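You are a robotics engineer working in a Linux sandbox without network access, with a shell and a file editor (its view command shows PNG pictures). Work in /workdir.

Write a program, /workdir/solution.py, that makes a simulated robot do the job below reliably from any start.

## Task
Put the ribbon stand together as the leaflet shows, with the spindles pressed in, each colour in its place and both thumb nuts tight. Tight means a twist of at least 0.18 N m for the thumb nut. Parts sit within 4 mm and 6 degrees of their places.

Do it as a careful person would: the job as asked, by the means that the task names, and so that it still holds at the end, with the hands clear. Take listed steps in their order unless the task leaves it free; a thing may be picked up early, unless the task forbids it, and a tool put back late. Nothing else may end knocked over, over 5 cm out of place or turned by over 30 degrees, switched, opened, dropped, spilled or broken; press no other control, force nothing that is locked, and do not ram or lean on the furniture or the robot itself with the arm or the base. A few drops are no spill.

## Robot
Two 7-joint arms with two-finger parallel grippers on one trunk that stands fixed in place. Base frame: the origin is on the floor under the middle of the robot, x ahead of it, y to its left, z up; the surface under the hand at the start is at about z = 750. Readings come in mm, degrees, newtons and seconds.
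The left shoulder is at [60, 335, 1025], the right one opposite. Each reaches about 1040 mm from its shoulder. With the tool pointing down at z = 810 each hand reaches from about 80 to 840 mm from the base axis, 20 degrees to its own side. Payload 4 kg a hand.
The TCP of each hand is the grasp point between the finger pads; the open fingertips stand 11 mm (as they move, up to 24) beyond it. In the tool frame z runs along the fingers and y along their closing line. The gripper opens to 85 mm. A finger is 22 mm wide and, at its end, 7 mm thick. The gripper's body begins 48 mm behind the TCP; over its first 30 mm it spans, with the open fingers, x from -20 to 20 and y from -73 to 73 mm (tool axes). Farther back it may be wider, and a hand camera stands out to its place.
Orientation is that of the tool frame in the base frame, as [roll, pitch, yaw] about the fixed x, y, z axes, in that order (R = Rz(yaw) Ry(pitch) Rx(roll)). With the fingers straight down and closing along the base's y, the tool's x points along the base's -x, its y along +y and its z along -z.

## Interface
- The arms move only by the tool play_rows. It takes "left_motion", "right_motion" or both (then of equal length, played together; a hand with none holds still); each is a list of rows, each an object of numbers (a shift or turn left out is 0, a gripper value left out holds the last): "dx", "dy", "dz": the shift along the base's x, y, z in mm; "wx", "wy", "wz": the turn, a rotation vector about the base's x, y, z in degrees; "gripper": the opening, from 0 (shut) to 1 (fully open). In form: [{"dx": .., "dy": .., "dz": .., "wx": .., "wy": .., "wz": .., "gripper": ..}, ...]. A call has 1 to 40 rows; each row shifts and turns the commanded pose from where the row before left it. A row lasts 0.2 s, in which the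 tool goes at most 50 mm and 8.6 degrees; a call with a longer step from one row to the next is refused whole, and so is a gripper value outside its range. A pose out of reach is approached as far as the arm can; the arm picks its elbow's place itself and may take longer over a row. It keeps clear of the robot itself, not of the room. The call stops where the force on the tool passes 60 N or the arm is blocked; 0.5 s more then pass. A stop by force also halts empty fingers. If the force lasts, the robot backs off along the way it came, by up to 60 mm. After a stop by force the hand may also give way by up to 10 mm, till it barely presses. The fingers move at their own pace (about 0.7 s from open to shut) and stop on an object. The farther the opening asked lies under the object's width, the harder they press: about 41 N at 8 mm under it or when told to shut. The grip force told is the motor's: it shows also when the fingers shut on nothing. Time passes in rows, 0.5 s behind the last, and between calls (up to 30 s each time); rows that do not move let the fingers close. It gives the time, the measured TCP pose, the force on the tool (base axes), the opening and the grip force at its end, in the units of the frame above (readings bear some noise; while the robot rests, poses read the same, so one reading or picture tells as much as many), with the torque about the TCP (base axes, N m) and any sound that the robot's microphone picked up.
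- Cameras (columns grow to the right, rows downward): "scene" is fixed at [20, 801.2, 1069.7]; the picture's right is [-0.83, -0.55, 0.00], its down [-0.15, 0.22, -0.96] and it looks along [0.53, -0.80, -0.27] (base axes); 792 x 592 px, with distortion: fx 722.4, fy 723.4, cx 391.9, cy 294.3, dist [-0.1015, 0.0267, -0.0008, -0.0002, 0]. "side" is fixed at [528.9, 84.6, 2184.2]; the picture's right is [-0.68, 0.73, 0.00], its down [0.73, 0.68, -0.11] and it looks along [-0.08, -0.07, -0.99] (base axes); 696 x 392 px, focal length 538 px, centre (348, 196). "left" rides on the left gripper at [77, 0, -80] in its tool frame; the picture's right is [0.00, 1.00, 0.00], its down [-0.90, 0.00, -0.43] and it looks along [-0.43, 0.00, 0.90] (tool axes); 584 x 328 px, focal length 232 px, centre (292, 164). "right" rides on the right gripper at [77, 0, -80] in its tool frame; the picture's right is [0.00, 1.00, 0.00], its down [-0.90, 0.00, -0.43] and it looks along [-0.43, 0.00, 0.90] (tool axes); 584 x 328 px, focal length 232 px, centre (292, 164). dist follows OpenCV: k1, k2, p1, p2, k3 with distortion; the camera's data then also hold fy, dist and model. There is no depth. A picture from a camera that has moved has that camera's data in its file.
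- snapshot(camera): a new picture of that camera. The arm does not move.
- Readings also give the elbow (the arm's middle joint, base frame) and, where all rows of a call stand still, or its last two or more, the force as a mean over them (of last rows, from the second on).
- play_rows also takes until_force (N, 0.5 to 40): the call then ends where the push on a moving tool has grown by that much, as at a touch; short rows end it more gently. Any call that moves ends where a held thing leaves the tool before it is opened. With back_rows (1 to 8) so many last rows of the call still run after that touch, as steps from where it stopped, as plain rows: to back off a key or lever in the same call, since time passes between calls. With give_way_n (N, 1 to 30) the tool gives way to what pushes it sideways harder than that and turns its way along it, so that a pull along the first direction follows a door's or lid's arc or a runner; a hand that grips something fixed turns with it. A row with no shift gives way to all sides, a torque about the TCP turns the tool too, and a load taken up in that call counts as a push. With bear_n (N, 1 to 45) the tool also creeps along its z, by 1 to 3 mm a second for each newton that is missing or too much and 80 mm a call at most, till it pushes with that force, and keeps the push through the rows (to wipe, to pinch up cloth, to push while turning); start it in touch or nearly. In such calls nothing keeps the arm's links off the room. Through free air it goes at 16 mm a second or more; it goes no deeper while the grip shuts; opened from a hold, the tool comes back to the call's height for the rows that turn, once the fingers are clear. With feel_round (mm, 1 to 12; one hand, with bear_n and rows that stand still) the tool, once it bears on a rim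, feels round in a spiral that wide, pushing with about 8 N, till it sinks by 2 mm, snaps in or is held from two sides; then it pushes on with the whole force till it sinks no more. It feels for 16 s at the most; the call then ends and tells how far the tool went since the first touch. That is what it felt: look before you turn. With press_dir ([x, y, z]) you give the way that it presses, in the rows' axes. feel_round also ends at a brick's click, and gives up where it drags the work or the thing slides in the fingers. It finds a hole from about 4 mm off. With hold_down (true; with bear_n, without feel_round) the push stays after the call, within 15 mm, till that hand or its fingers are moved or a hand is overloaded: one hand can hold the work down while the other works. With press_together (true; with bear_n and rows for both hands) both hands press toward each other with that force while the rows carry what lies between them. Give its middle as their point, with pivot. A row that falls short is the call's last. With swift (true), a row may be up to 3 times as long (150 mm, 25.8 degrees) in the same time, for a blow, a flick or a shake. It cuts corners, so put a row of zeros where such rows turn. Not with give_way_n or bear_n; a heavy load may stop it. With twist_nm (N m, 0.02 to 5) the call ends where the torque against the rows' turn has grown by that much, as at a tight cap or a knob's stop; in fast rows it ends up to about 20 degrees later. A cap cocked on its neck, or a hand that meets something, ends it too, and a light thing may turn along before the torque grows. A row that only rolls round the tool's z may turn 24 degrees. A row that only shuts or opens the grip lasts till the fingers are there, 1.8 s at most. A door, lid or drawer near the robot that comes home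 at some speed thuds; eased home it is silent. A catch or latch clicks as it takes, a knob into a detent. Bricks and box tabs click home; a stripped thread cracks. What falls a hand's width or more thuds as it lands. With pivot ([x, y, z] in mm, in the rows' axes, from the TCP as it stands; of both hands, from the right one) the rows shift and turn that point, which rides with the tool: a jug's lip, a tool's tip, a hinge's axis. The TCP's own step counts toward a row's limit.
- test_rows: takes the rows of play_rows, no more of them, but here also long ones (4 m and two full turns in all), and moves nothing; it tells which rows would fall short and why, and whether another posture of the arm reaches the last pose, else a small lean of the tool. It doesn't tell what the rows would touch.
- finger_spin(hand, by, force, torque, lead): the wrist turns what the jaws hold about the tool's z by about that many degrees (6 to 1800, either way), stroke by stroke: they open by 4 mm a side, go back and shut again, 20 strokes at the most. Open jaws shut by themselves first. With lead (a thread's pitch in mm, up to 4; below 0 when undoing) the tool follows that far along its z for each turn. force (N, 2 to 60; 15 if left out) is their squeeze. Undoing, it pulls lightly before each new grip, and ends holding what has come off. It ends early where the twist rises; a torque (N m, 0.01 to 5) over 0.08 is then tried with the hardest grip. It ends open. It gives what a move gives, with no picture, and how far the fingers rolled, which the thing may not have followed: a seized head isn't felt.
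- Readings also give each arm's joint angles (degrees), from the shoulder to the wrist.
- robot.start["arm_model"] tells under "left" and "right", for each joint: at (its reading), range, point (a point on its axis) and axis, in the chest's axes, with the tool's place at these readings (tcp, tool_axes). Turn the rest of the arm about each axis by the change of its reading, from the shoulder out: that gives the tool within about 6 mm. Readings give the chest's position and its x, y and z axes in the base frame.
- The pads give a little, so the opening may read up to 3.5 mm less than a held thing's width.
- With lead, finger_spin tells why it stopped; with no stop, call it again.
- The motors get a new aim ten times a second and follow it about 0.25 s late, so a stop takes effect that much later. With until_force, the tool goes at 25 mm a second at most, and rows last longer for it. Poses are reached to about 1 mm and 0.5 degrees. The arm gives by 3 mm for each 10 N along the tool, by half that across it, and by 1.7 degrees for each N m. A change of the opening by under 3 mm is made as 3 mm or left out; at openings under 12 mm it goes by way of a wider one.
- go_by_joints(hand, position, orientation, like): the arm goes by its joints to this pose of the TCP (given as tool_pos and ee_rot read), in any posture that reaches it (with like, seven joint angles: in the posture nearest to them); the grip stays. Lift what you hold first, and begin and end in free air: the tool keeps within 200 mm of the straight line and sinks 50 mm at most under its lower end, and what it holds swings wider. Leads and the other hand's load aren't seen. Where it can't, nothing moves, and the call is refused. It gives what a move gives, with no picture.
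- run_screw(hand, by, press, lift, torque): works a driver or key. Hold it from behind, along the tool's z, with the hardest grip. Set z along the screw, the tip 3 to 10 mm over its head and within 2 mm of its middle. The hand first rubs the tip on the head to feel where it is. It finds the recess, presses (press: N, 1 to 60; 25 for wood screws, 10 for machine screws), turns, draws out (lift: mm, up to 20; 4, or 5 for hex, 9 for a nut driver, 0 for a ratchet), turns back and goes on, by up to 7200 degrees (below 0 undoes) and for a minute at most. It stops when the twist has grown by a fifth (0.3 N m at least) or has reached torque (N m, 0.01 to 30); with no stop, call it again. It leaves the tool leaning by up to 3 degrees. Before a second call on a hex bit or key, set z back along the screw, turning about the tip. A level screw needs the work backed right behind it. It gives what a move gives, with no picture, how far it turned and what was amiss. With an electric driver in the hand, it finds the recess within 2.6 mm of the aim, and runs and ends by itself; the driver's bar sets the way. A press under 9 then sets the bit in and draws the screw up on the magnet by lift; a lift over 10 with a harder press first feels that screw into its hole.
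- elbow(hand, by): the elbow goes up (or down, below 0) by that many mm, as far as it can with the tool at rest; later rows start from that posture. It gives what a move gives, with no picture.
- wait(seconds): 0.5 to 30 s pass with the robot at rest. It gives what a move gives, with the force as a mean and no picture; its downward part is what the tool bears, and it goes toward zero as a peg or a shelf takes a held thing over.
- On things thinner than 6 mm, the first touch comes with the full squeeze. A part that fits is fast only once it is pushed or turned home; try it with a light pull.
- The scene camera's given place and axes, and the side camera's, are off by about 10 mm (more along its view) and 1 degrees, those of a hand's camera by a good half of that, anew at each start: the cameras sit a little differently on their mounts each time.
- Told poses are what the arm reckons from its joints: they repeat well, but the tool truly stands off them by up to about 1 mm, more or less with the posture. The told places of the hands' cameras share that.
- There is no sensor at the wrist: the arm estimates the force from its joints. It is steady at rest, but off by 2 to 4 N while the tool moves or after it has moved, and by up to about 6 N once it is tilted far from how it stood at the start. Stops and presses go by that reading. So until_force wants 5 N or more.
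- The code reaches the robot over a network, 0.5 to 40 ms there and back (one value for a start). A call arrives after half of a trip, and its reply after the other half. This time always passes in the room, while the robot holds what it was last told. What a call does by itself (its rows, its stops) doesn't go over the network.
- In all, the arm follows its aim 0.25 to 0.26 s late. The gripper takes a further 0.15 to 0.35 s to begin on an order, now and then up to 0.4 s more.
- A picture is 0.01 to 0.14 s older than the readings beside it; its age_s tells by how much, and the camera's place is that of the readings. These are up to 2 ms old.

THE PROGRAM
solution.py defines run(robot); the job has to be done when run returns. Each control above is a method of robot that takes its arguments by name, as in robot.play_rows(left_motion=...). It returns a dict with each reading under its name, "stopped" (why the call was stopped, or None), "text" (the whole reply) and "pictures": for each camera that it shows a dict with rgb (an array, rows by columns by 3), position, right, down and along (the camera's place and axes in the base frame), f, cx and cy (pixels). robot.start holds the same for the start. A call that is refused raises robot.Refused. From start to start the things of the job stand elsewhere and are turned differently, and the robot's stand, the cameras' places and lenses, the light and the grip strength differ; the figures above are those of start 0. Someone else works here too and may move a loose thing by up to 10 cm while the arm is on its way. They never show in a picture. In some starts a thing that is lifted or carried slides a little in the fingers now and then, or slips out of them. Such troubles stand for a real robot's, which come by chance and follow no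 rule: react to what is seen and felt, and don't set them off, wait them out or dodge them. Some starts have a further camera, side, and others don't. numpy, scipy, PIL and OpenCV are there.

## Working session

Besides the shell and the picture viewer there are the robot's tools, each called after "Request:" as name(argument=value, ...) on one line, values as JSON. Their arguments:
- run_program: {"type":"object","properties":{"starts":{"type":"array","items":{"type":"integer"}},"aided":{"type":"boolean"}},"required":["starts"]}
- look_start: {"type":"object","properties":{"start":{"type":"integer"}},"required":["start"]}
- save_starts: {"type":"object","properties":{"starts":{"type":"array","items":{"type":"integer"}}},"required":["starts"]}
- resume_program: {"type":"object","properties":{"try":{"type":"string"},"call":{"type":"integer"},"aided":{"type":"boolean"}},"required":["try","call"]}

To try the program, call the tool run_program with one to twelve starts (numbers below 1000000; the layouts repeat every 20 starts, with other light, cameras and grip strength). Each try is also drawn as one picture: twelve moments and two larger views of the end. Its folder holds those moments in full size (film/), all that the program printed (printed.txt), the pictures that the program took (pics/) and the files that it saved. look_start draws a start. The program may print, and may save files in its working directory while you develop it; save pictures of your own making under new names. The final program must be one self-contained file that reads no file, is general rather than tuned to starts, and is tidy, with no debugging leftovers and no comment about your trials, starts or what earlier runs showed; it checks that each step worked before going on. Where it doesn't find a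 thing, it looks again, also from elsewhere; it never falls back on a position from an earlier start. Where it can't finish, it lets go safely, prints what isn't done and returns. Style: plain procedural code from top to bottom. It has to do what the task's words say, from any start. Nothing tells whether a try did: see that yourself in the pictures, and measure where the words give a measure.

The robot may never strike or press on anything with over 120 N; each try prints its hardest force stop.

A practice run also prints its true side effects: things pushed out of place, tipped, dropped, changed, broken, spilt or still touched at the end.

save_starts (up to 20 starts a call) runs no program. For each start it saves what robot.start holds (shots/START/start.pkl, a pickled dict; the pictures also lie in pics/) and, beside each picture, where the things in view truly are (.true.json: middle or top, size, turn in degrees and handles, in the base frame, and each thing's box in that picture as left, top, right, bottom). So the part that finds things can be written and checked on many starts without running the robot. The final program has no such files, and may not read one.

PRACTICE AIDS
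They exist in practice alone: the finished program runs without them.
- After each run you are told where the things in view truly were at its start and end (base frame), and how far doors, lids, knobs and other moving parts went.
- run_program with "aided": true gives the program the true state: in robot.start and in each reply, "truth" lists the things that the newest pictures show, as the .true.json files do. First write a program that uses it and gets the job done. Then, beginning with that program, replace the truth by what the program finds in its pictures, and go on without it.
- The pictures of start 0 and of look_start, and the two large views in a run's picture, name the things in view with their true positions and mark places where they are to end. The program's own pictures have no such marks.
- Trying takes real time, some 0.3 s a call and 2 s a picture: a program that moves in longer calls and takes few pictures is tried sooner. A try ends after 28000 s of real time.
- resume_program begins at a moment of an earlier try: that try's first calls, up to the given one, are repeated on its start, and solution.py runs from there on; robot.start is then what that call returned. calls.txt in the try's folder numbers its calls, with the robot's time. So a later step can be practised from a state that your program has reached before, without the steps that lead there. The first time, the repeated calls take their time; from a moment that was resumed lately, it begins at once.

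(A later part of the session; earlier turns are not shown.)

```bash
cd /workdir && cat src/b_vision.py
```

```text
# ---------------------------------------------------------------- seeing

def make_view(hand, picture, pose, opening):
    """A picture with its camera's place and a mask of what the gripper leaves free."""
    rgb = picture['rgb']
    if picture.get('dist') is not None:
        lens = np.array([[picture['f'], 0, picture['cx']], [0, picture.get('fy', picture['f']), picture['cy']], [0, 0, 1]])
        rgb = cv2.undistort(rgb, lens, np.array(picture['dist'], float), None, np.array([lens[0], [0, picture['f'], picture['cy']], lens[2]]))
    view = dict(hand=hand, pose=pose, rgb=cv2.GaussianBlur(rgb.astype(np.float32), (0, 0), .6), f=picture['f'],
                centre=np.array([picture['cx'], picture['cy']]) - .5)
    place_camera(view, *state['mount'][hand])
    covered = np.zeros(rgb.shape[:2], np.uint8)
    for outline, x0, x1 in gripper_parts(opening)[:7]:
        corners = np.array([(x, y, z) for y, z in outline for x in (x0, x1)]) @ tool_axes(pose).T + pose[:3]
        cv2.fillConvexPoly(covered, cv2.convexHull(project(view, corners).round().astype(np.int32)), 1)
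    view['free'] = 1 - cv2.dilate(covered, np.ones((3, 7), np.uint8)).astype(np.float32)
    view['free'][:3] = view['free'][-3:] = view['free'][:, :3] = view['free'][:, -3:] = 0
    return view


def place_camera(view, offset, axes):
    tool = tool_axes(view['pose'])
    view['eye'], view['axes'] = view['pose'][:3] + tool @ offset, tool @ axes


def project(view, points):
    q = (points - view['eye']) @ view['axes']
    return q[..., :2] / np.maximum(q[..., 2:], 1) * view['f'] + view['centre']


def unproject(view, pixel, z):
    ray = view['axes'] @ np.r_[(pixel - view['centre']) / view['f'], 1]
    return view['eye'] + ray * (z - view['eye'][2]) / ray[2]


def sample(image, pixels, border=cv2.BORDER_CONSTANT):
    flat = pixels.astype(np.float32).reshape(len(pixels), -1, 2)
    values = cv2.remap(image, flat, None, cv2.INTER_LINEAR, borderMode=border)
    return values.reshape(pixels.shape[:-1] + image.shape[2:])


def contour(thing, eye):
    """Points on a thing's edges and on the outlines of its rods as seen from the eye, and their tangents."""
    shape = SHAPES[thing['kind']]
    rows = [shape['edges']]
    local_eye = (eye - thing['at']) @ thing['axes']
    for x, y, radius, foot, top in shape['rods']:
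        if top - foot < 5 < radius:
            rim = ring(x, y, top, radius, 1.7)
            rim[(rim[:, :2] - (x, y)) @ (local_eye[:2] - (x, y)) > radius ** 2, 2] = foot
            rows.append(rim)
        elif top - foot > 15 > radius:
            toward = math.atan2(local_eye[1] - y, local_eye[0] - x)
            spread = math.acos(min(1, radius / (math.hypot(local_eye[0] - x, local_eye[1] - y) + 1e-6)))
            if spread > .8:
                rows += [[[x + radius * math.cos(a), y + radius * math.sin(a), z, 0, 0, 1] for z in np.arange(foot + 3, top - 1, 4)]
                         for a in (toward - spread, toward + spread)]
    rows = np.vstack(rows)
    return rows[:, :3] @ thing['axes'].T + thing['at'], rows[:, 3:] @ thing['axes'].T


def hidden(points, eye, blockers):
    """Which points lie behind or inside one of the blockers."""
    blocked = np.zeros(len(points), bool)
    for thing in blockers:
        shape = SHAPES[thing['kind']]
        start, rays = (eye - thing['at']) @ thing['axes'], (points - eye) @ thing['axes'] + 1e-9
        solids = [(x, y, r, r, foot, top, True) for x, y, r, foot, top in shape['rods']] + [box + (False,) for box in shape['boxes']]
        for x, y, hx, hy, foot, top, is_round in solids:
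            middle, half = np.array([x, y, (foot + top) / 2]) - start, np.array([hx, hy, (top - foot) / 2]) - .4
            near, far = (middle - half * np.sign(rays)) / rays, (middle + half * np.sign(rays)) / rays
            enter, leave = near.max(1), np.minimum(far.min(1), 1)
            if is_round:
                square = (rays[:, :2] ** 2).sum(1)
                closest = rays[:, :2] @ middle[:2] / square
                chord = np.sqrt(np.maximum(0, closest ** 2 - (middle[:2] @ middle[:2] - half[0] ** 2) / square))
                enter, leave = np.maximum(enter, closest - chord), np.minimum(leave, closest + chord)
            blocked |= enter < leave
    return blocked


def visible(points, view, blockers):
    return (sample(view['free'], project(view, points)) > .99) & ~hidden(points, view['eye'], blockers)


def known_things(group=()):
    return list(group) + [t for t in things.values() if t['state'] != 'lost' and not any(t is g for g in group)]


def edge_profiles(group, views, moves, reach):
    """For each visible contour point: how far the moves shift it across its edge, and the edge strength along there."""
    shifts, strengths = [], []
    offsets = np.arange(-reach - 1, reach + 1.01, .25)
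    for view in views:
        points, tangents = map(np.vstack, zip(*(contour(thing, view['eye']) for thing in group)))
        keep = visible(points, view, known_things(group))
        if 'focus' in view:
            keep &= np.linalg.norm(points - view['focus'], axis=1) < 50
        along = project(view, points + tangents) - project(view, points)
        keep &= np.linalg.norm(along, axis=1) > .25 * view['f'] / np.linalg.norm(points - view['eye'], axis=1)
        if not keep.any():
            continue
        points, along = points[keep], along[keep] / np.linalg.norm(along[keep], axis=1, keepdims=True)
        pixels, across = project(view, points), along[:, ::-1] * [1, -1]
        shifts.append(np.stack([((project(view, points + m[:3] + np.cross(m[3:], points - group[0]['at'])) - pixels) * across).sum(1)
                                for m in moves], 1))
        line = pixels[:, None] + across[:, None] * offsets[:, None]
        colours = sum(sample(view['rgb'], line + along[:, None] * s, cv2.BORDER_REPLICATE) for s in (-1, 0, 1)) / 3
        strength = np.linalg.norm(colours[:, 6:] - colours[:, :-6], axis=2)
        strengths.append(strength * (sample(view['free'], line[:, 3:-3]) > .5))
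    if not shifts:
        return np.zeros((0, len(moves))), None, None
    return np.vstack(shifts), np.vstack(strengths), offsets[3:-3]


def displace(group, move):
    turn, pivot = Rotation.from_rotvec(move[3:]).as_matrix(), group[0]['at']
    for thing in group:
        thing['at'], thing['axes'] = pivot + turn @ (thing['at'] - pivot) + move[:3], turn @ thing['axes']


def edge_peaks(strength, offsets):
    """The offset of each profile's nearest clear peak, and its weight."""
    inner = strength[:, 1:-1]
    peaks = inner * ((inner >= strength[:, :-2]) & (inner > strength[:, 2:]))
    i = (np.sqrt(peaks) * np.exp(-(offsets[1:-1] / 1.8) ** 2)).argmax(1)
    before, top, after = (strength[np.arange(len(i)), i + k] for k in range(3))
    fine = np.clip((after - before) / (2 * (2 * top - before - after) + 1e-6), -.5, .5)
    found = peaks[np.arange(len(i)), i]
    return offsets[i + 1] + .25 * fine, found ** 2 / (found ** 2 + 10 ** 2)


def fit(group, views, moves, span):
    """Moves a rigid group of things by up to span units of each move till its contour lies on the edges in the views.

    Returns the share of the visible contour that has an edge under it, and the number of contour points seen."""
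    moves = np.array(moves, float)
    shifts, strength, offsets = edge_profiles(group, views, moves, 3)
    if len(shifts) < 12:
        return 0., 0
    total = np.zeros(len(moves))
    if span:
        reach = min(60, math.ceil(np.abs(shifts).sum(1).max() * span)) + 2
        shifts, strength, offsets = edge_profiles(group, views, moves, reach)
        crest = np.maximum(0, strength - cv2.blur(strength, (25, 1)))
        crest = cv2.GaussianBlur(crest / (crest + 8), (0, 0), sigmaX=2, sigmaY=.01)
        steps = np.linspace(-span, span, 2 * min(10, math.ceil(span * 1.5)) + 1)
        trials = np.array(list(itertools.product(steps, repeat=len(moves))))
        some = np.arange(0, len(shifts), 1 + len(shifts) // 400)
        index = np.clip(((trials @ shifts[some].T - offsets[0]) * 4).round().astype(int), 0, len(offsets) - 1)
        total = trials[(crest[some, index].mean(1) - .01 * np.linalg.norm(trials, axis=1) / span).argmax()]
        displace(group, total @ moves)
    for _ in range(3):
        shifts, strength, offsets = edge_profiles(group, views, moves, 3)
        if len(shifts) < 12:
            return 0., 0
        found, weight = edge_peaks(strength, offsets)
        step = np.zeros(len(moves))
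        for scale in (1.5, 1., .7, .5, .5):
            w = weight / (1 + ((found - shifts @ step) / scale) ** 2)
            step = np.linalg.solve(shifts.T @ (shifts * w[:, None]) + .5 * np.eye(len(moves)), shifts.T @ (w * found) - .1 * total)
        displace(group, step @ moves)
        total = total + step
    return float(np.mean(weight * np.exp(-((found - shifts @ step) / .9) ** 2))), len(found)


SLIDES = [(1, 0, 0, 0, 0, 0), (0, 1, 0, 0, 0, 0), (0, 0, 3, 0, 0, 0)]


def flat_moves(thing):
    """Sliding on a level surface and, unless the thing stands upright and is round, turning on it."""
    moves = [(1, 0, 0, 0, 0, 0), (0, 1, 0, 0, 0, 0), (0, 0, 0, 0, 0, 1 / 100)]
    return moves[:2] if not SHAPES[thing['kind']]['boxes'] and abs(thing['axes'][2, 2]) > .9 else moves


def level_grid(region, z, cell):
    x, y = np.meshgrid(np.arange(region[0], region[1], cell), np.arange(region[2], region[3], cell), indexing='ij')
    return np.stack([x, y, np.full_like(x, z, float)], -1)


def edge_field(view, grid):
    """The edges of a view laid on a level grid, as vectors of twice their direction, and where the view shows the grid."""
    pixels = project(view, grid)
    colours = cv2.GaussianBlur(sample(view['rgb'], pixels, cv2.BORDER_REPLICATE), (0, 0), .5)
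    free = cv2.erode(sample(view['free'], pixels), np.ones((3, 3)))
    gx, gy = cv2.Sobel(colours, -1, 0, 1, scale=.25), cv2.Sobel(colours, -1, 1, 0, scale=.25)
    xx, yy, xy = (gx * gx).sum(2), (gy * gy).sum(2), (gx * gy).sum(2)
    return np.dstack([yy - xx, -2 * xy]) * (free / (xx + yy + 25 ** 2))[..., None], free


def doubled(tangents):
    return np.stack([tangents[..., 0] ** 2 - tangents[..., 1] ** 2, 2 * tangents[..., 0] * tangents[..., 1]], -1)


def rod_scores(views, region, cell, radius, heights):
    """How much each place of the region looks like an upright rod."""
    total, seen = 0, 0
    for view, z in itertools.product(views, heights):
        grid = level_grid(region, z, cell)
        field, free = edge_field(view, grid)
        away = grid[..., :2] - view['eye'][:2]
        distance = np.linalg.norm(away, axis=2, keepdims=True) + 1e-6
        cells, side = (grid[..., 1::-1] - grid[0, 0, 1::-1]) / cell, away / distance * [1, -1] * radius / cell
        sides = [(sample(field, cells + s * side) * doubled(away / distance)).sum(2) for s in (-1, 1)]
        free = free * (distance[..., 0] > 15)
        total, seen = total + np.minimum(*sides) * free, seen + free
    return total / (seen + .15 * len(views) * len(heights))


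def outline_scores(views, region, cell, thing, turns):
    """How much each place of the region looks like the thing from above, at the best of the turns, and that turn."""
    points, tangents = contour(thing, thing['at'] + 5000 * UP)
    keep = ~hidden(points, thing['at'] + 5000 * UP, [thing]) & (np.abs(tangents[:, 2]) < .5)
    points, tangents = points[keep], tangents[keep]
    half = int(np.linalg.norm(points[:, :2], axis=1).max() / cell) + 2
    levels = (points[:, 2] / 4).round()
    levels = [levels == level for level in set(levels) if (levels == level).mean() > .15]
    fields = []
    for level in levels:
        layers, free = zip(*(edge_field(view, level_grid(region, points[level, 2].mean(), cell)) for view in views))
        fields.append(cv2.GaussianBlur(sum(layers) / np.maximum(1, sum(free))[..., None], (0, 0), .5))
    scores = np.zeros((len(turns),) + fields[0].shape[:2], np.float32)
    for (i, turn), (level, field) in itertools.product(enumerate(turns), list(zip(levels, fields))):
        kernel = np.zeros((2 * half + 1, 2 * half + 1, 2), np.float32)
        cells = ((points[level] @ about_z(turn).T)[:, :2] / cell).round().astype(int) + half
        np.add.at(kernel, tuple(cells.T), doubled(tangents[level] @ about_z(turn).T))
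        scores[i] += sum(cv2.filter2D(field[..., k], -1, kernel[..., k], borderType=cv2.BORDER_CONSTANT) for k in (0, 1))
    return scores.max(0) / sum(level.sum() for level in levels), np.array(turns)[scores.argmax(0)]


def candidates(kind, views, region, count, z, axes=np.eye(3)):
    """The places in the region where a thing of this kind, resting like this, fits the views best."""
    model = dict(kind=kind, at=np.array([0, 0, z]), axes=axes, state='loose')
    is_round = len(flat_moves(model)) == 2
    cell = 1.5 if is_round else 2.5
    if kind == 'spindle' and is_round:
        scores = rod_scores(views, region, cell, 6, z + np.arange(35, 115, 15))
        turns = 0 * scores
    else:
        scores, turns = outline_scores(views, region, cell, model, [0] if is_round else np.arange(0, 180, 2.))
    grid = level_grid(region, z + 2, cell).reshape(-1, 3)
    taken = hidden(grid, grid.mean(0) + 50000 * UP, known_things()).reshape(scores.shape)
    scores[cv2.dilate(taken.astype(np.uint8), np.ones((7, 7))) > 0] = -1
    found = []
    for _ in range(count):
        i, j = np.unravel_index(scores.argmax(), scores.shape)
        if scores[i, j] < .08:
            break
        for flip in (0, 180) if kind == 'stand' else (0,):
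            thing = dict(model, at=np.array([region[0] + i * cell, region[2] + j * cell, z]), axes=about_z(turns[i, j] + flip) @ axes)
            thing['score'] = float(scores[i, j])
            thing['quality'], thing['seen'] = fit([thing], views, flat_moves(thing), 10 if kind in ('guide', 'spindle') else 4)
            found.append(thing)
        cv2.circle(scores, (int(j), int(i)), int(18 / cell), -1, -1)
    return found


def colours_at(thing, local_points, views):
    """The colours that the views show at these points of a thing, view by view."""
    points = np.array(local_points, float)[:, :3] @ thing['axes'].T + thing['at']
    shown = [(view, visible(points, view, known_things([thing]))) for view in views]
    return [sample(view['rgb'], project(view, points[keep])) for view, keep in shown if keep.mean() > .3]
```

```bash
cd /workdir && cat src/c_find.py
```

```text
# ---------------------------------------------------------------- finding things

# How much darker than its cream flange each label is in red, green and blue.
LABELS = dict(white=(0, -.02, -.06), yellow=(0, .04, .59), black=(.74, .74, .73), red=(.09, .66, .65), green=(.66, .34, .59),
              orange=(.01, .37, .66), pink=(.02, .37, .15), purple=(.47, .64, .21), blue=(.69, .54, .11), brown=(.43, .58, .65))
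LEAST_QUALITY = dict(stand=.4, bar=.45, guide=.5, spindle=.45, nut=.42, white=.35)


def spool_colour(thing, views):
    """The colour of the spool whose top lies where this thing's top does, or None if there is none."""
    height = SPOOL_HEIGHTS[thing['kind']]
    darker = []
    for view in views:
        found = [colours_at(thing, ring(0, 0, height, radius), [view]) for radius in (25, 15, 3)]
        if found[0] and found[1]:
            flange, label = np.median(found[0][0], 0), np.median(found[1][0], 0)
            has_hole = not found[2] or thing['state'] == 'placed' or np.percentile(found[2][0], 30) < .6 * flange.mean()
            if has_hole and flange.min() > max(90, .78 * flange.max()):
                darker.append(1 - label / flange)
    if not darker:
        return None
    darker = np.median(darker, 0)
    misfit = {colour: min(np.linalg.norm(darker - gloss * np.array(label)) for gloss in np.arange(.65, 1.25, .05))
              for colour, label in LABELS.items()}
    best = min(misfit, key=misfit.get)
    return best if misfit[best] < .17 else None


def looks_right(thing, views):
    """Whether a fitted thing has edges and colours enough to be the real one."""
    kind = thing['kind']
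    if thing['quality'] < LEAST_QUALITY.get(kind, .45) or thing['seen'] < 20:
        return False
    if kind in LABELS:
        return spool_colour(thing, views) == kind
    probes = dict(stand=rectangle(0, 0, BASE_TOP, 48, 138), bar=rectangle(0, 0, 12, 10, 138), guide=rectangle(0, 0, 40, 1, 65),
                  nut=ring(0, 0, 14.3, 10), spindle=ring(0, 0, 119, 1))[kind]
    shown = colours_at(thing, probes, views)
    tints = [np.median(colours, 0) + 1 for colours in shown]
    if kind in ('stand', 'bar'):
        return any(r > g > b and b < .8 * r for r, g, b in tints)
    if kind == 'nut':
        return any(b < .88 * min(r, g) and r > .95 * g for r, g, b in tints)
    return all(tint.min() > .6 * tint.max() for tint in tints) or kind == 'spindle'


def floor_under(thing, views):
    """The height of what a loose round thing stands on: the green table or a grey tray."""
    shape = SHAPES[thing['kind']]
    shown = colours_at(thing, ring(0, 0, 0, max(rod[2] for rod in shape['rods']) + 4), views)
    green = np.mean([np.mean(c[:, 2] < .75 * c[:, 1]) for c in shown]) if shown else 0
    return TABLE if green > .6 else TRAY


def settle(thing, views, kind, floor):
    """Refits a found thing as this kind on this floor, with its top on the same line of sight."""
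    top = thing['at'] + UP * SHAPES[thing['kind']]['edges'][:, 2].max()
    height = SHAPES[kind]['edges'][:, 2].max()
    places = [unproject(view, project(view, top), floor + height) for view in views if visible(top[None], view, [])[0]]
    thing.update(kind=kind, at=np.r_[np.mean(places or [top], 0)[:2], floor])
    thing['quality'], thing['seen'] = fit([thing], views, flat_moves(thing), 3)


def find_spools(views, region):
    """The upright spools in the region, by colour."""
    found = {}
    for thing in candidates('red', views, region, 9, TRAY + 3) + candidates('white', views, region, 9, TRAY):
        colour = spool_colour(thing, views) if thing['quality'] > .25 else None
        if colour and (colour == 'white') == (thing['kind'] == 'white'):
            settle(thing, views, colour, TRAY)
            if floor_under(thing, views) == TABLE:
                settle(thing, views, colour, TABLE)
            if looks_right(thing, views) and thing['quality'] * thing['seen'] > found.get(colour, {}).get('weight', 0):
                found[colour] = dict(thing, weight=thing['quality'] * thing['seen'])
    return found


def find(kind, views, region):
    """The things of a kind in the region that aren't known yet, the likeliest first."""
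    found = []
    for thing in candidates(kind, views, region, 2 if kind == 'stand' else 8, TABLE if kind in ('stand', 'bar') else TRAY):
        if kind == 'nut' and thing['quality'] > .25 and floor_under(thing, views) == TABLE:
            settle(thing, views, kind, TABLE)
        if looks_right(thing, views):
            found.append(thing)
    return sorted(found, key=lambda thing: -thing['quality'])


def around(point, reach):
    return (max(WORKSPACE[0], point[0] - reach), min(WORKSPACE[1], point[0] + reach),
            max(WORKSPACE[2], point[1] - reach), min(WORKSPACE[3], point[1] + reach))


def note(thing, found):
    thing.update(at=found['at'], axes=found['axes'], quality=found['quality'], state='loose')


def spot(thing, views, region):
    """Finds a loose thing in the views: where it was last seen, or else in the region. Returns whether it did."""
    thing['state'] = 'lost'
    if 'at' in thing:
        trial = dict(thing)
        trial['quality'], trial['seen'] = fit([trial], views, flat_moves(trial), 4)
        if looks_right(trial, views):
            note(thing, trial)
            return True
    if thing['kind'] in SPOOL_HEIGHTS:
        for colour, found in find_spools(views, region).items():
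            if things[colour]['state'] in ('loose', 'lost'):
                note(things[colour], found)
    else:
        for found in find(thing['kind'], views, region)[:1]:
            note(thing, found)
    return thing['state'] == 'loose'


def spot_stand(views):
    """Finds the stand, with all that is on it, in the views. Returns whether it did."""
    stand = things['stand']
    group = [stand] + [thing for thing in things.values() if thing['state'] == 'placed']
    moves = flat_moves(stand) + [(0, 0, .5, 0, 0, 0)]
    before = dict(at=np.r_[stand['at'][:2], TABLE], axes=stand['axes'])

    def set_stand(place):
        stand.update(at=place['at'], axes=place['axes'])
        for thing in group[1:]:
            thing.update(seated(thing))

    set_stand(before)
    quality, seen = fit(group, views, moves, 4)
    if quality > .42 and seen > 100:
        return True
    states = [thing['state'] for thing in group]
    for thing in group:
        thing['state'] = 'lost'
    places = candidates('stand', views, around(before['at'], 280), 3, TABLE)
    for thing, old in zip(group, states):
        thing['state'] = old
    fits = []
    for place in places:
        set_stand(place)
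        fits.append((*fit(group, views, moves, 3), dict(stand)))
    quality, seen, best = max(fits, key=lambda entry: entry[0] * (entry[1] > 100), default=(0, 0, None))
    found = quality > .42 and seen > 100
    set_stand(best if found else before)
    return found


def spot_in_hand(thing, view):
    """Measures how a held thing sits between the fingers. Its height is only changed if it clearly slid."""
    tool = tool_axes(view['pose'])
    arm = thing['at'] - view['pose'][:3] - tool[:, 2] * 12
    size = max(60, np.linalg.norm(SHAPES[thing['kind']]['edges'][:, :3], axis=1).max())
    level = [np.r_[np.cross(tool[:, 1], UP), 0, 0, 0], np.r_[np.cross(tool[:, 1], arm), tool[:, 1]] / size]
    sideways = [np.r_[tool[:, 1], 0, 0, 0], np.r_[np.cross(UP, arm), UP] / size / 2][:len(flat_moves(thing)) - 1]
    fits = []
    for moves in (level, level + [np.r_[UP, 0, 0, 0]]):
        trial = dict(thing)
        fit([trial], [view], moves, 7)
        fits.append((fit([trial], [view], moves + sideways, 1)[0], trial))
    slid = abs(fits[1][1]['at'][2] - thing['at'][2]) > 3.5 and fits[1][0] > fits[0][0]
    quality, best = fits[int(slid)]
    if quality > .35:
        thing.update(at=best['at'], axes=best['axes'], grip=((best['at'] - view['pose'][:3]) @ tool, tool.T @ best['axes']))
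    return quality > .35


def calibrate(hand, views):
    """Corrects the camera's mount till the spools stand at the same places in all views. Returns the misfit left."""
    offset, axes = state['mount'][hand]
    sightings = []
    for view in views:
        for thing in candidates('red', [view], WORKSPACE, 7, TRAY + 3):
            quality, seen = fit([thing], [view], SLIDES, 1)
            quality, seen = fit([thing], [view], SLIDES, 0)
            colour = spool_colour(thing, [view]) if quality > .55 and seen > 90 else None
            top = (thing['at'] + UP * SPOOL_HEIGHTS['red'] - view['eye']) @ view['axes']
            if colour not in (None, 'white') and np.linalg.norm(top) < 420:
                sightings.append((view, colour, top, TRAY + SPOOL_HEIGHTS[colour]))
    colours = np.array([s[1] for s in sightings])
    if len(sightings) < len(set(colours)) + 5:
        return math.inf

    def misfit(x):
        state['mount'][hand] = offset + x[:3], axes @ Rotation.from_rotvec(x[3:], degrees=True).as_matrix()
        for view in views:
            place_camera(view, *state['mount'][hand])
        tops = [view['eye'] + view['axes'] @ top for view, _, top, _ in sightings]
        places = np.array([unproject(view, project(view, top), z)[:2] for (view, _, _, z), top in zip(sightings, tops)])
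        places -= [places[colours == colour].mean(0) for colour in colours]
        heights = np.array([top[2] - s[3] for s, top in zip(sightings, tops)])
        return np.r_[places.ravel(), heights / 10, x[:3] / 20, x[3:] / 2]

    correction = least_squares(misfit, np.zeros(6), loss='soft_l1', f_scale=.4).x
    return float(np.median(np.abs(misfit(correction)[:2 * len(sightings)])))
```

```bash
cd /workdir && cat src/d_move.py src/e_plan.py
```

```text
# ---------------------------------------------------------------- moving

SHOULDERS = dict(left=np.array([60., 335., 1025.]), right=np.array([60., -335., 1025.]))
CLEAR = TABLE + STUD_TOP + 12


def pose_of(position, axes, near_yaw):
    yaw, pitch, roll = Rotation.from_matrix(axes @ np.diag([1., -1., -1.])).as_euler('ZYX', degrees=True)
    return np.r_[position, near_yaw + wrapped(yaw - near_yaw), -pitch, roll]


def measured(hand):
    axes = Rotation.from_euler('xyz', state['reading'][hand + '_ee_rot'], degrees=True).as_matrix()
    return pose_of(state['reading'][hand + '_tool_pos'], axes, state['aim'][hand][3])


def opening(hand):
    return state['reading'][hand + '_opening']


def azimuth(hand, point):
    return heading(point[:3] - SHOULDERS[hand])


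def wrist(hand, pose):
    """Where the wrist is, from the shoulder."""
    return pose[:3] - 309.5 * tool_axes(pose)[:, 2] - SHOULDERS[hand]


def reaches(hand, pose):
    return 270 < np.linalg.norm(wrist(hand, pose)) < 720 and abs(pose[3] - azimuth(hand, pose)) < 125


def within_reach(hand, pose):
    """The pose, shifted level toward or away from the shoulder as far as the arm needs."""
    x, y, z = wrist(hand, pose)
    distance = np.clip(math.hypot(x, y), 310, math.sqrt(705 ** 2 - z ** 2))
    return pose + np.array([x, y, 0, 0, 0, 0]) * (distance / math.hypot(x, y) - 1)


def raised(pose, by):
    return pose + [0, 0, by, 0, 0, 0]


def at_least(pose, z):
    return raised(pose, max(0, z - pose[2]))


def play(hand, rows, **options):
    """Plays rows with one hand and keeps track of what it holds. Returns why it was stopped, if it was."""
    for i in range(0, len(rows), 40):
        state['reading'] = state['robot'].play_rows(**{hand + '_motion': rows[i:i + 40]}, **options)
        if state['reading']['stopped']:
            break
    for thing in things.values():
        if thing['state'] == 'held':
            pose, (offset, axes) = measured(hand), thing['grip']
            thing['at'], thing['axes'] = pose[:3] + tool_axes(pose) @ offset, tool_axes(pose) @ axes
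    return state['reading']['stopped']


def move(hand, poses, step=40, width=None, rest=1, **options):
    """Moves along straight lines through the poses, resting at each. Returns whether the hand got there."""
    rows, last = [], state['aim'][hand]
    for pose in poses:
        count = math.ceil(max(np.linalg.norm((pose - last)[:3]) / step, np.linalg.norm((pose - last)[3:]) / 8))
        path = np.linspace(last, pose, count + 1)
        for a, b in zip(path, path[1:]):
            turn = Rotation.from_matrix(tool_axes(b) @ tool_axes(a).T).as_rotvec(degrees=True)
            rows.append(dict(zip(('dx', 'dy', 'dz', 'wx', 'wy', 'wz'), np.r_[(b - a)[:3], turn].tolist())))
        rows, last = rows + [{} for _ in range(rest if count else 0)], pose
    rows = rows or [{}]
    if width is not None:
        rows[0]['gripper'] = min(1, width / 85)
    stopped = play(hand, rows, **options)
    state['aim'][hand] = last
    error = measured(hand) - last
    arrived = not stopped and np.abs(error).max() < 3.5
    state['aim'][hand] = last + error * (.4 if arrived else 1)
    return arrived


def set_fingers(hand, width):
    play(hand, [{'gripper': min(1, width / 85)}])


def bear(hand, force, **options):
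    """Presses straight down with a force. Returns whether something snapped in."""
    play(hand, [{} for _ in range(10)], bear_n=force, press_dir=[0, 0, -1], **options)
    state['aim'][hand] = measured(hand)
    return 'snap' in str(state['reading'].get('heard'))


def plain_posture(hand, pose):
    """Goes by the joints to a high pose, so that the elbow ends up on top and no joint is near its end."""
    orientation = Rotation.from_matrix(tool_axes(pose)).as_euler('xyz', degrees=True)
    state['reading'] = state['robot'].go_by_joints(hand=hand, position=pose[:3].tolist(), orientation=orientation.tolist(),
                                                   like=[0, 25, 0, 75, 0, 70, 0])
    state['aim'][hand] = pose
    state['aim'][hand] = measured(hand)


def travel(hand, goal, width=None):
    """Goes to a pose at a height at which the hand and its load clear everything, after the other hand has made room.

    Returns whether the hand got there."""
    if state['working'] not in (None, hand):
        park(state['working'])
    state['working'] = hand
    loads = [min(t['at'][2], contour(t, t['at'] + UP)[0][:, 2].min()) for t in things.values() if t['state'] == 'held']
    height = CLEAR + max([28] + [state['aim'][hand][2] - z for z in loads])
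    for attempt in range(3):
        if attempt == 2:
            move(hand, [at_least(state['aim'][hand], height + 70)])
            plain_posture(hand, np.r_[SHOULDERS[hand][:2] + [450, 0], height + 70, 0, 0, 0])
        if state['aim'][hand][2] < height - 3 and np.abs(state['aim'][hand] - goal).max() > 8:
            move(hand, [at_least(state['aim'][hand], height)], step=25)
        start, end = state['aim'][hand], at_least(goal, state['aim'][hand][2] if attempt == 1 else height)
        middle = within_reach(hand, (start + end) / 2)
        detour = [middle] if np.linalg.norm(middle - (start + end) / 2) > 25 else []
        if move(hand, detour + [end, goal], width=width, rest=2):
            return True
    return False


def park(hand):
    """Draws a hand back to its own side."""
    side = 1 if hand == 'left' else -1
    travel(hand, np.array([400, side * 430, CLEAR + 45, side * 45, 0, 0.]))
    state['working'] = None


def look(hand):
    picture = state['robot'].snapshot(camera=hand)['pictures'][hand]
    return make_view(hand, picture, measured(hand), opening(hand))


def viewpoint(hand, point, height, yaw, lean):
    """The pose at this height from which the camera sees the point just ahead of the fingers."""
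    pose = np.array([0, 0, height, yaw, lean, 0.])
    offset, axes = state['mount'][hand]
    eye, ray = tool_axes(pose) @ offset, tool_axes(pose) @ axes @ [0, -.14, 1]
    pose[:2] = (point - eye - ray * (point[2] - height - eye[2]) / ray[2])[:2]
    return within_reach(hand, pose)


def look_round(hand, point, angles, height=940):
    """Pictures of a point from several sides, given as pairs of yaw and lean."""
    views = []
    for yaw, lean in angles:
        travel(hand, viewpoint(hand, point, height, yaw, lean), width=85)
        views.append(look(hand))
    return views


# ---------------------------------------------------------------- choosing a grip

# Each kind's width, the height at which it is gripped, how far that lies from the fingertips and how far off its middle.
GRIPS = dict(spindle=(12, 79, 12, (0,)), guide=(8, 34, 5, (-41, 41)), bar=(28, 9, 5, (0,)), nut=(26, 11.3, 6, (0,)),
             **{colour: (56, height - 5, 8, (0,)) for colour, height in SPOOL_HEIGHTS.items()})
# The height on the stand at which each kind's foot first meets what it goes on or into.
ENTRIES = dict(spindle=BASE_TOP, guide=34, bar=STUD_TOP, nut=STUD_TOP, **dict.fromkeys(SPOOL_HEIGHTS, SPINDLE_FOOT + 119))
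ROOM_TO_TAKE, ROOM_TO_LEAVE = 16, 8


def gripper_points(widths):
    """Points all over the gripper at these openings, in the tool's axes."""
    points = []
    for outline, x0, x1 in gripper_parts(widths[0])[:6] + gripper_parts(widths[1]):
        corners = np.maximum(np.array([(0, y, z) for y, z in outline], float), [0, -200, -130])
        rim = np.vstack([corners, polyline(corners, 7)[:, :3]])
        points += [rim + [x, 0, 0] for x in np.linspace(x0, x1, 2 + (x1 - x0) // 8)]
        points += [rim * scale + corners.mean(0) * (1 - scale) + [x, 0, 0] for x in (x0, x1) for scale in (.7, .4, .1)]
    return np.vstack(points)


def lifts_needed(points, obstacles, margins):
    """How far the points would have to rise to stand above the obstacles, made wider by each of the margins."""
    lifts = np.full(len(margins), -100.)
    for thing in obstacles:
        shape, (x, y, z) = SHAPES[thing['kind']], ((points - thing['at']) @ thing['axes']).T
        solids = [(np.hypot(x - cx, y - cy) - radius, top) for cx, cy, radius, _, top in shape['rods']]
        solids += [(np.maximum(np.abs(x - cx) - hx, np.abs(y - cy) - hy), top) for cx, cy, hx, hy, _, top in shape['boxes']]
        for distance, top in solids:
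            lifts = np.maximum(lifts, [top + 2 - z[distance < margin].min(initial=1000) for margin in margins])
    return lifts


def grip_pose(thing, offset, yaw, lean):
    """The pose in which the hand grips the thing, with the fingertips clear of what the thing stands on."""
    width, height, inset, _ = GRIPS[thing['kind']]
    height = max(height, 2.5 + inset * math.cos(math.radians(lean)) + 11 * math.sin(math.radians(lean)))
    if offset:  # The finger links, 47 mm up, have to pass between two spools.
        offset += 47 * math.tan(math.radians(lean))
    pose = np.array([0, 0, 0, yaw, lean, 0.])
    pose[:3] = thing['at'] + about_z(yaw) @ [offset, 0, height] - tool_axes(pose)[:, 2] * (fingertip(width) - inset)
    return pose


def square_yaw(thing, yaw):
    """The yaw nearest to this one at which the fingers close squarely on the thing."""
    if len(flat_moves(thing)) == 2:
        return yaw
    return yaw + wrapped(2 * (heading(thing['axes'][:, 1]) - yaw)) / 2


def grip_options(hand, thing, offset, lean, room, drop):
    """The reachable poses, each with its cost, in which the hand can hold the thing, at most drop above where it is."""
    width = GRIPS[thing['kind']][0]
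    points = gripper_points((width, width + room))
    near = [t for t in known_things([thing])[1:] if np.linalg.norm((t['at'] - thing['at'])[:2]) < (330 if SHAPES[t['kind']]['boxes'] else 170)]
    ahead = azimuth(hand, thing['at'])
    options = []
    for yaw in sorted({round(square_yaw(thing, ahead + turn), 3) for turn in range(-120, 121, 8)}):
        pose = grip_pose(thing, offset, yaw, lean)
        high = raised(pose, CLEAR - thing['at'][2])
        if reaches(hand, pose) and reaches(hand, high):
            lifts = np.maximum(0, lifts_needed(points @ tool_axes(pose).T + pose[:3], near, (1.2, 4.5, 9)))
            if lifts[0] <= drop:
                strain = max(0, np.linalg.norm(wrist(hand, high)) - 690) / 15 + ((yaw - ahead) / 100) ** 2
                crowding = min(3, lifts[1] - lifts[0]) + min(3, lifts[2] - lifts[1]) / 2
                failures = sum(h == hand and abs(p - pose)[:3].max() < 50 and abs(p - pose)[3:].max() < 20 for h, p in thing['failures'])
                options.append((strain + crowding + lifts[0] / 10 + 3 * failures, pose, max(lifts[0], min(drop, lifts[1]))))
    return options


def seated(thing):
    """The thing as it will sit on the stand."""
    stand = things['stand']
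    return dict(thing, at=stand['at'] + stand['axes'] @ thing['seat'], axes=stand['axes'])


def leave_options(hand, thing, offset, lean):
    """The poses in which the hand can let go of the thing on its seat, or as little above it as the fingers need."""
    drop = min(55, max(0, ENTRIES[thing['kind']] - thing['seat'][2] - 8)) if thing['kind'] != 'spindle' else 0
    return grip_options(hand, seated(thing), offset, lean, ROOM_TO_LEAVE, drop)


def choose_grip(thing):
    """The hand and the poses that best take the thing from where it is to its seat, or None if there are none."""
    plans = []
    for hand, offset, lean in itertools.product(HANDS, GRIPS[thing['kind']][3], (0, 8, 15, 24, 34)):
        if plans and lean / 6 > min(plan['cost'] for plan in plans):
            continue
        takes = grip_options(hand, thing, offset, lean, ROOM_TO_TAKE, 0)
        leaves = leave_options(hand, thing, offset, lean) if takes else []
        plans += [dict(hand=hand, offset=offset, lean=lean, take=take, leave=leave, drop=lift,
                       cost=take_cost + leave_cost + lean / 6 + abs(take[3] - leave[3]) / 150)
                  for (take_cost, take, _), (leave_cost, leave, lift) in itertools.product(takes, leaves)]
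    return min(plans, key=lambda plan: plan['cost'], default=None)


def choose_strokes(nut):
    """The hand, the lean and the range of yaws that best turn a nut: upright if an arm reaches it so."""
    for lean in (0, 20, 28, 34):
        ranges = []
        for hand in HANDS:
            yaws = azimuth(hand, nut['at']) + np.arange(-75, 76, 5)
            yaws = [yaw for yaw in yaws if reaches(hand, raised(grip_pose(nut, 0, yaw, lean), 10))]
            if len(yaws) > (20 if lean < 34 else 4):
                ranges.append((np.linalg.norm(wrist(hand, grip_pose(nut, 0, np.mean(yaws), lean))), hand, max(yaws), min(yaws)))
        if ranges:
            return lean, *min(ranges)[1:]
    return None
```

```bash
cd /workdir && cat src/f_job.py
```

```text
# ---------------------------------------------------------------- the job

def list_parts():
    """Enters the stand and, in the leaflet's order, each part with its seat on the stand."""
    seats = [(f'spindle {i + 1}', 'spindle', (SPINDLE_X, y, SPINDLE_FOOT)) for i, y in enumerate(SPINDLE_YS)]
    for level, (stack, y) in itertools.product(range(4), zip(STACKS, SPINDLE_YS)):
        below = sum(SPOOL_HEIGHTS[colour] for colour in stack[:level])
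        seats += [(colour, colour, (SPINDLE_X, y, COLLAR_TOP + below)) for colour in stack[level:level + 1]]
    seats += [('guide', 'guide', (GUIDE_X, 0, BASE_TOP)), ('bar', 'bar', (SPINDLE_X, 0, POST_TOP))]
    seats += [(f'nut {i + 1}', 'nut', (SPINDLE_X, y, STUD_TOP - 4)) for i, y in enumerate(POST_YS)]
    things.clear()
    things['stand'] = dict(name='stand', kind='stand', state='lost')
    for name, kind, seat in seats:
        things[name] = dict(name=name, kind=kind, seat=np.array(seat), state='lost', failures=[], done=False)
    return list(things.values())[1:]


def take_readings(robot):
    """Notes where the hands and their cameras are at the start."""
    state.update(robot=robot, reading=robot.start, working=None)
    for hand in HANDS:
        arm = robot.start['arm_model'][hand]
        state['aim'][hand] = np.array([0, 0, 0, math.copysign(180, arm['at'][6] * arm['axis'][6][2]), 0, 0])
        pose = state['aim'][hand] = measured(hand)
        picture, tool = robot.start['pictures'][hand], tool_axes(pose)
        axes = Rotation.from_matrix(np.array([picture['right'], picture['down'], picture['along']]).T).as_matrix()
        state['mount'][hand] = (picture['position'] - pose[:3]) @ tool, tool.T @ axes


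def survey():
    """Looks over the table, calibrates both hand cameras on the spools, and finds the stand and the parts."""
    views, spools, regions = {}, {}, {}
    for hand, y in zip(HANDS, (320, -200)):
        plain_posture(hand, np.array([540, y, 1020, 0, 25, 0.]))
        views[hand] = [look(hand)]
        spools.update(find_spools(views[hand], WORKSPACE))
    places = np.array([spool['at'] for spool in spools.values()]).reshape(-1, 3)
    for hand, side in zip(HANDS, (1, -1)):
        own = places[side * (places[:, 1] - places[:, 1].mean()) > 0] if len(places) > 5 else []
        if not len(own):
            return False
        middle, state['working'] = np.median(own, 0), None
        views[hand] += look_round(hand, middle + [20, 0, 20], [(-65, 25), (0, 0), (65, 25)], 930)
        if calibrate(hand, views[hand]) > .6:
            views[hand] = look_round(hand, middle + [20, 0, 20], [(75, 10), (30, 25), (-30, 0), (-75, 20)], 930)
            if calibrate(hand, views[hand]) > 1:
                return False
        regions[hand] = (middle[0] - 120, middle[0] + 220, middle[1] - 190, middle[1] + 190)
    park('left')
    for name in ('stand', 'bar'):
        spot(things[name], views['left'] + views['right'], WORKSPACE)
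    for hand in HANDS:
        for colour, found in find_spools(views[hand], regions[hand]).items():
            note(things[colour], found)
    for kind in ('guide', 'spindle', 'nut'):
        found = sorted((thing for hand in HANDS for thing in find(kind, views[hand], regions[hand])), key=lambda thing: -thing['quality'])
        for thing in (thing for thing in things.values() if thing['kind'] == kind):
            if found:
                note(thing, found[0])
                found = [other for other in found if np.linalg.norm(other['at'] - thing['at']) > 22]
    return all([search(thing) for thing in things.values() if thing['state'] == 'lost'])


def nearer_hand(point):
    return min(HANDS, key=lambda hand: np.linalg.norm(point - SHOULDERS[hand]))


def search(thing):
    """Looks for a thing from two sides: first about where it was last, then all over the table."""
    others = [other['at'] for other in known_things()]
    x, y, _ = np.median(others, 0) if others else (500, 50, 0)
    places = [thing['at']] if 'at' in thing else []
    places += [np.array([x + dx, y + dy, TRAY]) for dy in (0, 300, -280) for dx in (-60, 90)]
    for place in places:
        hand, place = nearer_hand(place), np.r_[place[:2], TRAY + 20]
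        views = look_round(hand, place, [(azimuth(hand, place) + turn, 15) for turn in (-40, 40)], 960)
        if spot(thing, views, around(place, 280 if SHAPES[thing['kind']]['boxes'] else 170)):
            return True
    return False


def holds(hand, thing):
    return -5 < opening(hand) - GRIPS[thing['kind']][0] < 3


def take(thing, plan):
    """Picks a thing up, looking at it twice on the way down. Leaves it held, or else loose or lost."""
    hand, width = plan['hand'], GRIPS[thing['kind']][0]
    planned, top = thing['at'], thing['at'][2] + max(SHAPES[thing['kind']]['edges'][:, 2])
    middle = np.r_[planned[:2], (planned[2] + top) / 2]
    if not travel(hand, viewpoint(hand, middle, CLEAR + 35, *plan['take'][3:5]), width=width + ROOM_TO_TAKE + 20):
        thing['failures'].append((hand, plan['take']))
        return
    for near in (False, True):
        if not spot(thing, [look(hand)], around(planned, 260 if SHAPES[thing['kind']]['boxes'] else 160)):
            return
        pose = grip_pose(thing, plan['offset'], square_yaw(thing, plan['take'][3]), plan['lean'])
        if np.abs(pose - plan['take']).max() > 6:
            return
        if near:
            move(hand, [at_least(pose, top + 36)], width=width + ROOM_TO_TAKE)
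            move(hand, [pose], step=5, until_force=8)
        else:
            move(hand, [at_least(pose, CLEAR + 30), at_least(pose, top + 42)], step=22, width=width + ROOM_TO_TAKE)
    short = measured(hand)[2] - pose[2]
    if 1.5 < short < 5:
        move(hand, [raised(state['aim'][hand], 1.5)])
    if short < 5 and np.abs(measured(hand) - pose)[[0, 1, 3]].max() < 3:
        set_fingers(hand, 0)
        if holds(hand, thing):
            now = measured(hand)
            tool = tool_axes(now)
            centred = ((thing['at'] - now[:3]) @ tool) * [1, 0, 1]
            turn = about_z(now[3] - square_yaw(thing, now[3]))
            thing.update(state='held', hand=hand, grip=(centred, tool.T @ turn @ thing['axes']), origin=pose)
            move(hand, [raised(pose, 22)], step=8)
            return
        set_fingers(hand, width + ROOM_TO_TAKE)
    thing['failures'].append((hand, plan['take']))
    move(hand, [at_least(state['aim'][hand], CLEAR + 30)], step=20)


def seat_pose(thing, near):
    """The pose, turned like the given one, in which the held thing sits on its seat."""
    offset, axes = thing['grip']
    tool, stand = tool_axes(near), things['stand']
    upright = Rotation.align_vectors([UP], [tool @ axes[:, 2]])[0].as_matrix()
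    tool = upright @ tool
    if SHAPES[thing['kind']]['boxes']:
        tool = about_z(wrapped(2 * (heading(stand['axes'][:, 0]) - heading(tool @ axes[:, 0]))) / 2) @ tool
    return pose_of(seated(thing)['at'] - tool @ offset, tool, near[3])


def line_up(thing, plan, height):
    """Measures the held thing against the stand in one picture and brings it over its seat, its foot at this height.

    Returns the pose that seats it, or None if the thing isn't there."""
    hand = plan['hand']
    view = look(hand)
    if not holds(hand, thing):
        return None
    spot_in_hand(thing, view)
    if not spot_stand([view]):
        return None
    pose = seat_pose(thing, plan['leave'])
    above = raised(pose, height - thing['seat'][2])
    if np.abs(above - state['aim'][hand])[[0, 1, 3]].max() > 15:
        return None
    move(hand, [at_least(above, state['aim'][hand][2]), above], step=20)
    return pose if np.abs(measured(hand) - above).max() < 3 else None


def lower(hand, pose, force):
    """Goes down to a pose, or till something stays in the way. Returns how far above the pose the hand ends."""
    for _ in range(3):
        before = measured(hand)[2]
        if move(hand, [pose], step=5, until_force=force) or abs(measured(hand)[2] - before) < 1.5 or measured(hand)[2] - pose[2] < 2:
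            break
        stopped_at = measured(hand)[2]
        move(hand, [raised(state['aim'][hand], 3)])
        move(hand, [at_least(pose, stopped_at - 4)], step=2, until_force=force)
        if measured(hand)[2] > stopped_at - 1.5:
            break
    return measured(hand)[2] - pose[2]


def insert(thing, plan, pose):
    """Lowers the held thing into its seat, feeling for the hole if it lands beside it. Returns whether it is in."""
    hand, kind = plan['hand'], thing['kind']
    depth = ENTRIES[kind] - thing['seat'][2]
    goal = raised(pose, plan['drop'] or -.5)
    enough = depth - min(10, max(2.2, depth * .4))
    lower(hand, goal, 7)
    if measured(hand)[2] - pose[2] > enough and holds(hand, thing):
        thing['snapped'] = bear(hand, 20 if kind == 'spindle' else 9, feel_round=4 if kind == 'spindle' else 3)
        if kind != 'spindle' and measured(hand)[2] > goal[2] + 2 and measured(hand)[2] - pose[2] < enough:
            lower(hand, np.r_[state['aim'][hand][:2], goal[2], state['aim'][hand][3:]], 7)
    if measured(hand)[2] - pose[2] > enough or not holds(hand, thing):
        return False
    if kind == 'spindle' and not thing.get('snapped'):
        thing['snapped'] = any(bear(hand, force) for force in (26, 32, 38, 44))
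    return True


def place(thing, plan):
    """Carries the held thing to its seat and lets go of it there. Leaves it placed, or else still held or lost."""
    hand, entry = plan['hand'], ENTRIES[thing['kind']]
    options = leave_options(hand, thing, plan['offset'], plan['lean'])
    if options:
        _, plan['leave'], plan['drop'] = min(options, key=lambda option: option[0] + abs(option[1][3] - plan['leave'][3]) / 150)
    pose = None
    if options and travel(hand, raised(seat_pose(thing, plan['leave']), CLEAR - TABLE - thing['seat'][2])):
        for height in (entry + 12, entry + 4)[thing['kind'] in SPOOL_HEIGHTS:]:
            pose = line_up(thing, plan, height)
            if pose is None:
                break
    if pose is not None and holds(hand, thing) and insert(thing, plan, pose):
        set_fingers(hand, GRIPS[thing['kind']][0] + ROOM_TO_LEAVE)
        thing.update(seated(thing), state='placed')
    elif not holds(hand, thing):
        thing['state'] = 'lost'
    elif pose is None:
        thing['failures'].append((hand, plan['leave']))
    move(hand, [at_least(state['aim'][hand], CLEAR + 30)], step=20)


def seen_seated(thing, hand):
    """Looks whether a thing sits on its seat."""
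    yaw = state['aim'][hand][3]
    for turn in (0, 50):
        yaw += turn * np.sign(azimuth(hand, thing['at']) - yaw)
        views = look_round(hand, thing['at'] + 20 * UP, [(yaw, state['aim'][hand][4])], CLEAR + 45)
        if spot_stand(views):
            trial, thing['state'] = dict(thing), 'lost'
            trial['quality'], trial['seen'] = fit([trial], views, flat_moves(trial), 1)
            thing['state'] = 'placed'
            if looks_right(trial, views) and np.linalg.norm(trial['at'] - thing['at']) < 3:
                return True
    return False


def turn_leaning(nut, hand, lean, first, last):
    """Screws a nut down with a leaning hand, stroke by stroke, till the pads slip on it. Returns whether they did."""
    yaws = np.linspace(first, last, math.ceil((first - last) / 7.5) + 1)
    twists = []
    for turned in np.arange(0, 3300, first - last):
        nut['at'][2] = things['stand']['at'][2] + max(POST_TOP + 12, nut['seat'][2] - turned / 360)
        stroke = [grip_pose(nut, 0, yaw, lean) for yaw in yaws]
        move(hand, stroke[:1] if turned == 0 else stroke[::-1], step=8, rest=0)
        set_fingers(hand, 0)
        if not holds(hand, nut):
            break
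        move(hand, stroke, rest=0)
        held = state['reading'][hand + '_torque'][2]
        set_fingers(hand, GRIPS['nut'][0] + 10)
        twists.append(held - state['reading'][hand + '_torque'][2])
        if turned > 2300 and np.mean(twists[-3:]) > .2:
            return True
    return False


def spin_upright(nut, hand):
    """Screws a nut down with an upright hand till the twist says that it is tight. Returns whether it did."""
    for _ in range(5):
        state['reading'] = state['robot'].finger_spin(hand=hand, by=900, torque=.25, lead=1, force=25)
        state['aim'][hand][3] = azimuth(hand, nut['at'])
        state['aim'][hand] = measured(hand)
        if state['reading']['stopped']:
            break
    return 'twist' in str(state['reading']['stopped'])


def tighten(nut):
    """Screws a nut that sits on its stud down tight. Returns whether it is."""
    strokes = choose_strokes(nut)
    if not strokes:
        return False
    lean, hand, first, last = strokes
    yaw = first if lean else (first + last) / 2
    travel(hand, raised(grip_pose(nut, 0, yaw, lean), 35), width=GRIPS['nut'][0] + ROOM_TO_TAKE)
    if not spot_stand([look(hand)]):
        return False
    pose = grip_pose(nut, 0, yaw, lean)
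    move(hand, [raised(pose, 15)])
    tight = lower(hand, pose, 8) < 3 and (turn_leaning(nut, hand, lean, first, last) if lean else spin_upright(nut, hand))
    set_fingers(hand, GRIPS['nut'][0] + ROOM_TO_TAKE)
    move(hand, [at_least(state['aim'][hand], CLEAR + 40)], step=20)
    if tight:
        nut['seat'][2] = POST_TOP + 12
        nut.update(seated(nut))
    return tight


def fit_part(thing):
    """Brings one part from wherever it is to its seat. Returns whether it is there."""
    plan = None
    for _ in range(10):
        if thing['state'] == 'lost' and not search(thing):
            return False
        if thing['state'] == 'loose':
            plan = choose_grip(thing)
            if plan is None:
                return False
            take(thing, plan)
        if thing['state'] == 'held':
            place(thing, plan)
        if thing['state'] == 'placed':
            if not seen_seated(thing, plan['hand']):
                thing['state'] = 'lost'
            elif thing['kind'] != 'nut' or tighten(thing):
                return True
    return False


def let_go():
    """Sets down what is still held where it was taken, and draws the working hand back."""
    for thing in things.values():
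        if thing['state'] == 'held':
            hand = thing['hand']
            travel(hand, raised(thing['origin'], 25))
            lower(hand, thing['origin'], 7)
            set_fingers(hand, GRIPS[thing['kind']][0] + ROOM_TO_TAKE)
            thing['state'] = 'loose'
    if state['working']:
        park(state['working'])


def run(robot):
    parts = list_parts()
    take_readings(robot)
    if survey():
        for part in parts:
            part['done'] = fit_part(part)
            if not part['done']:
                break
    let_go()
    undone = [part['name'] for part in parts if not part['done']]
    print('Not done: ' + ', '.join(undone) if undone else 'The ribbon stand is put together.')
```

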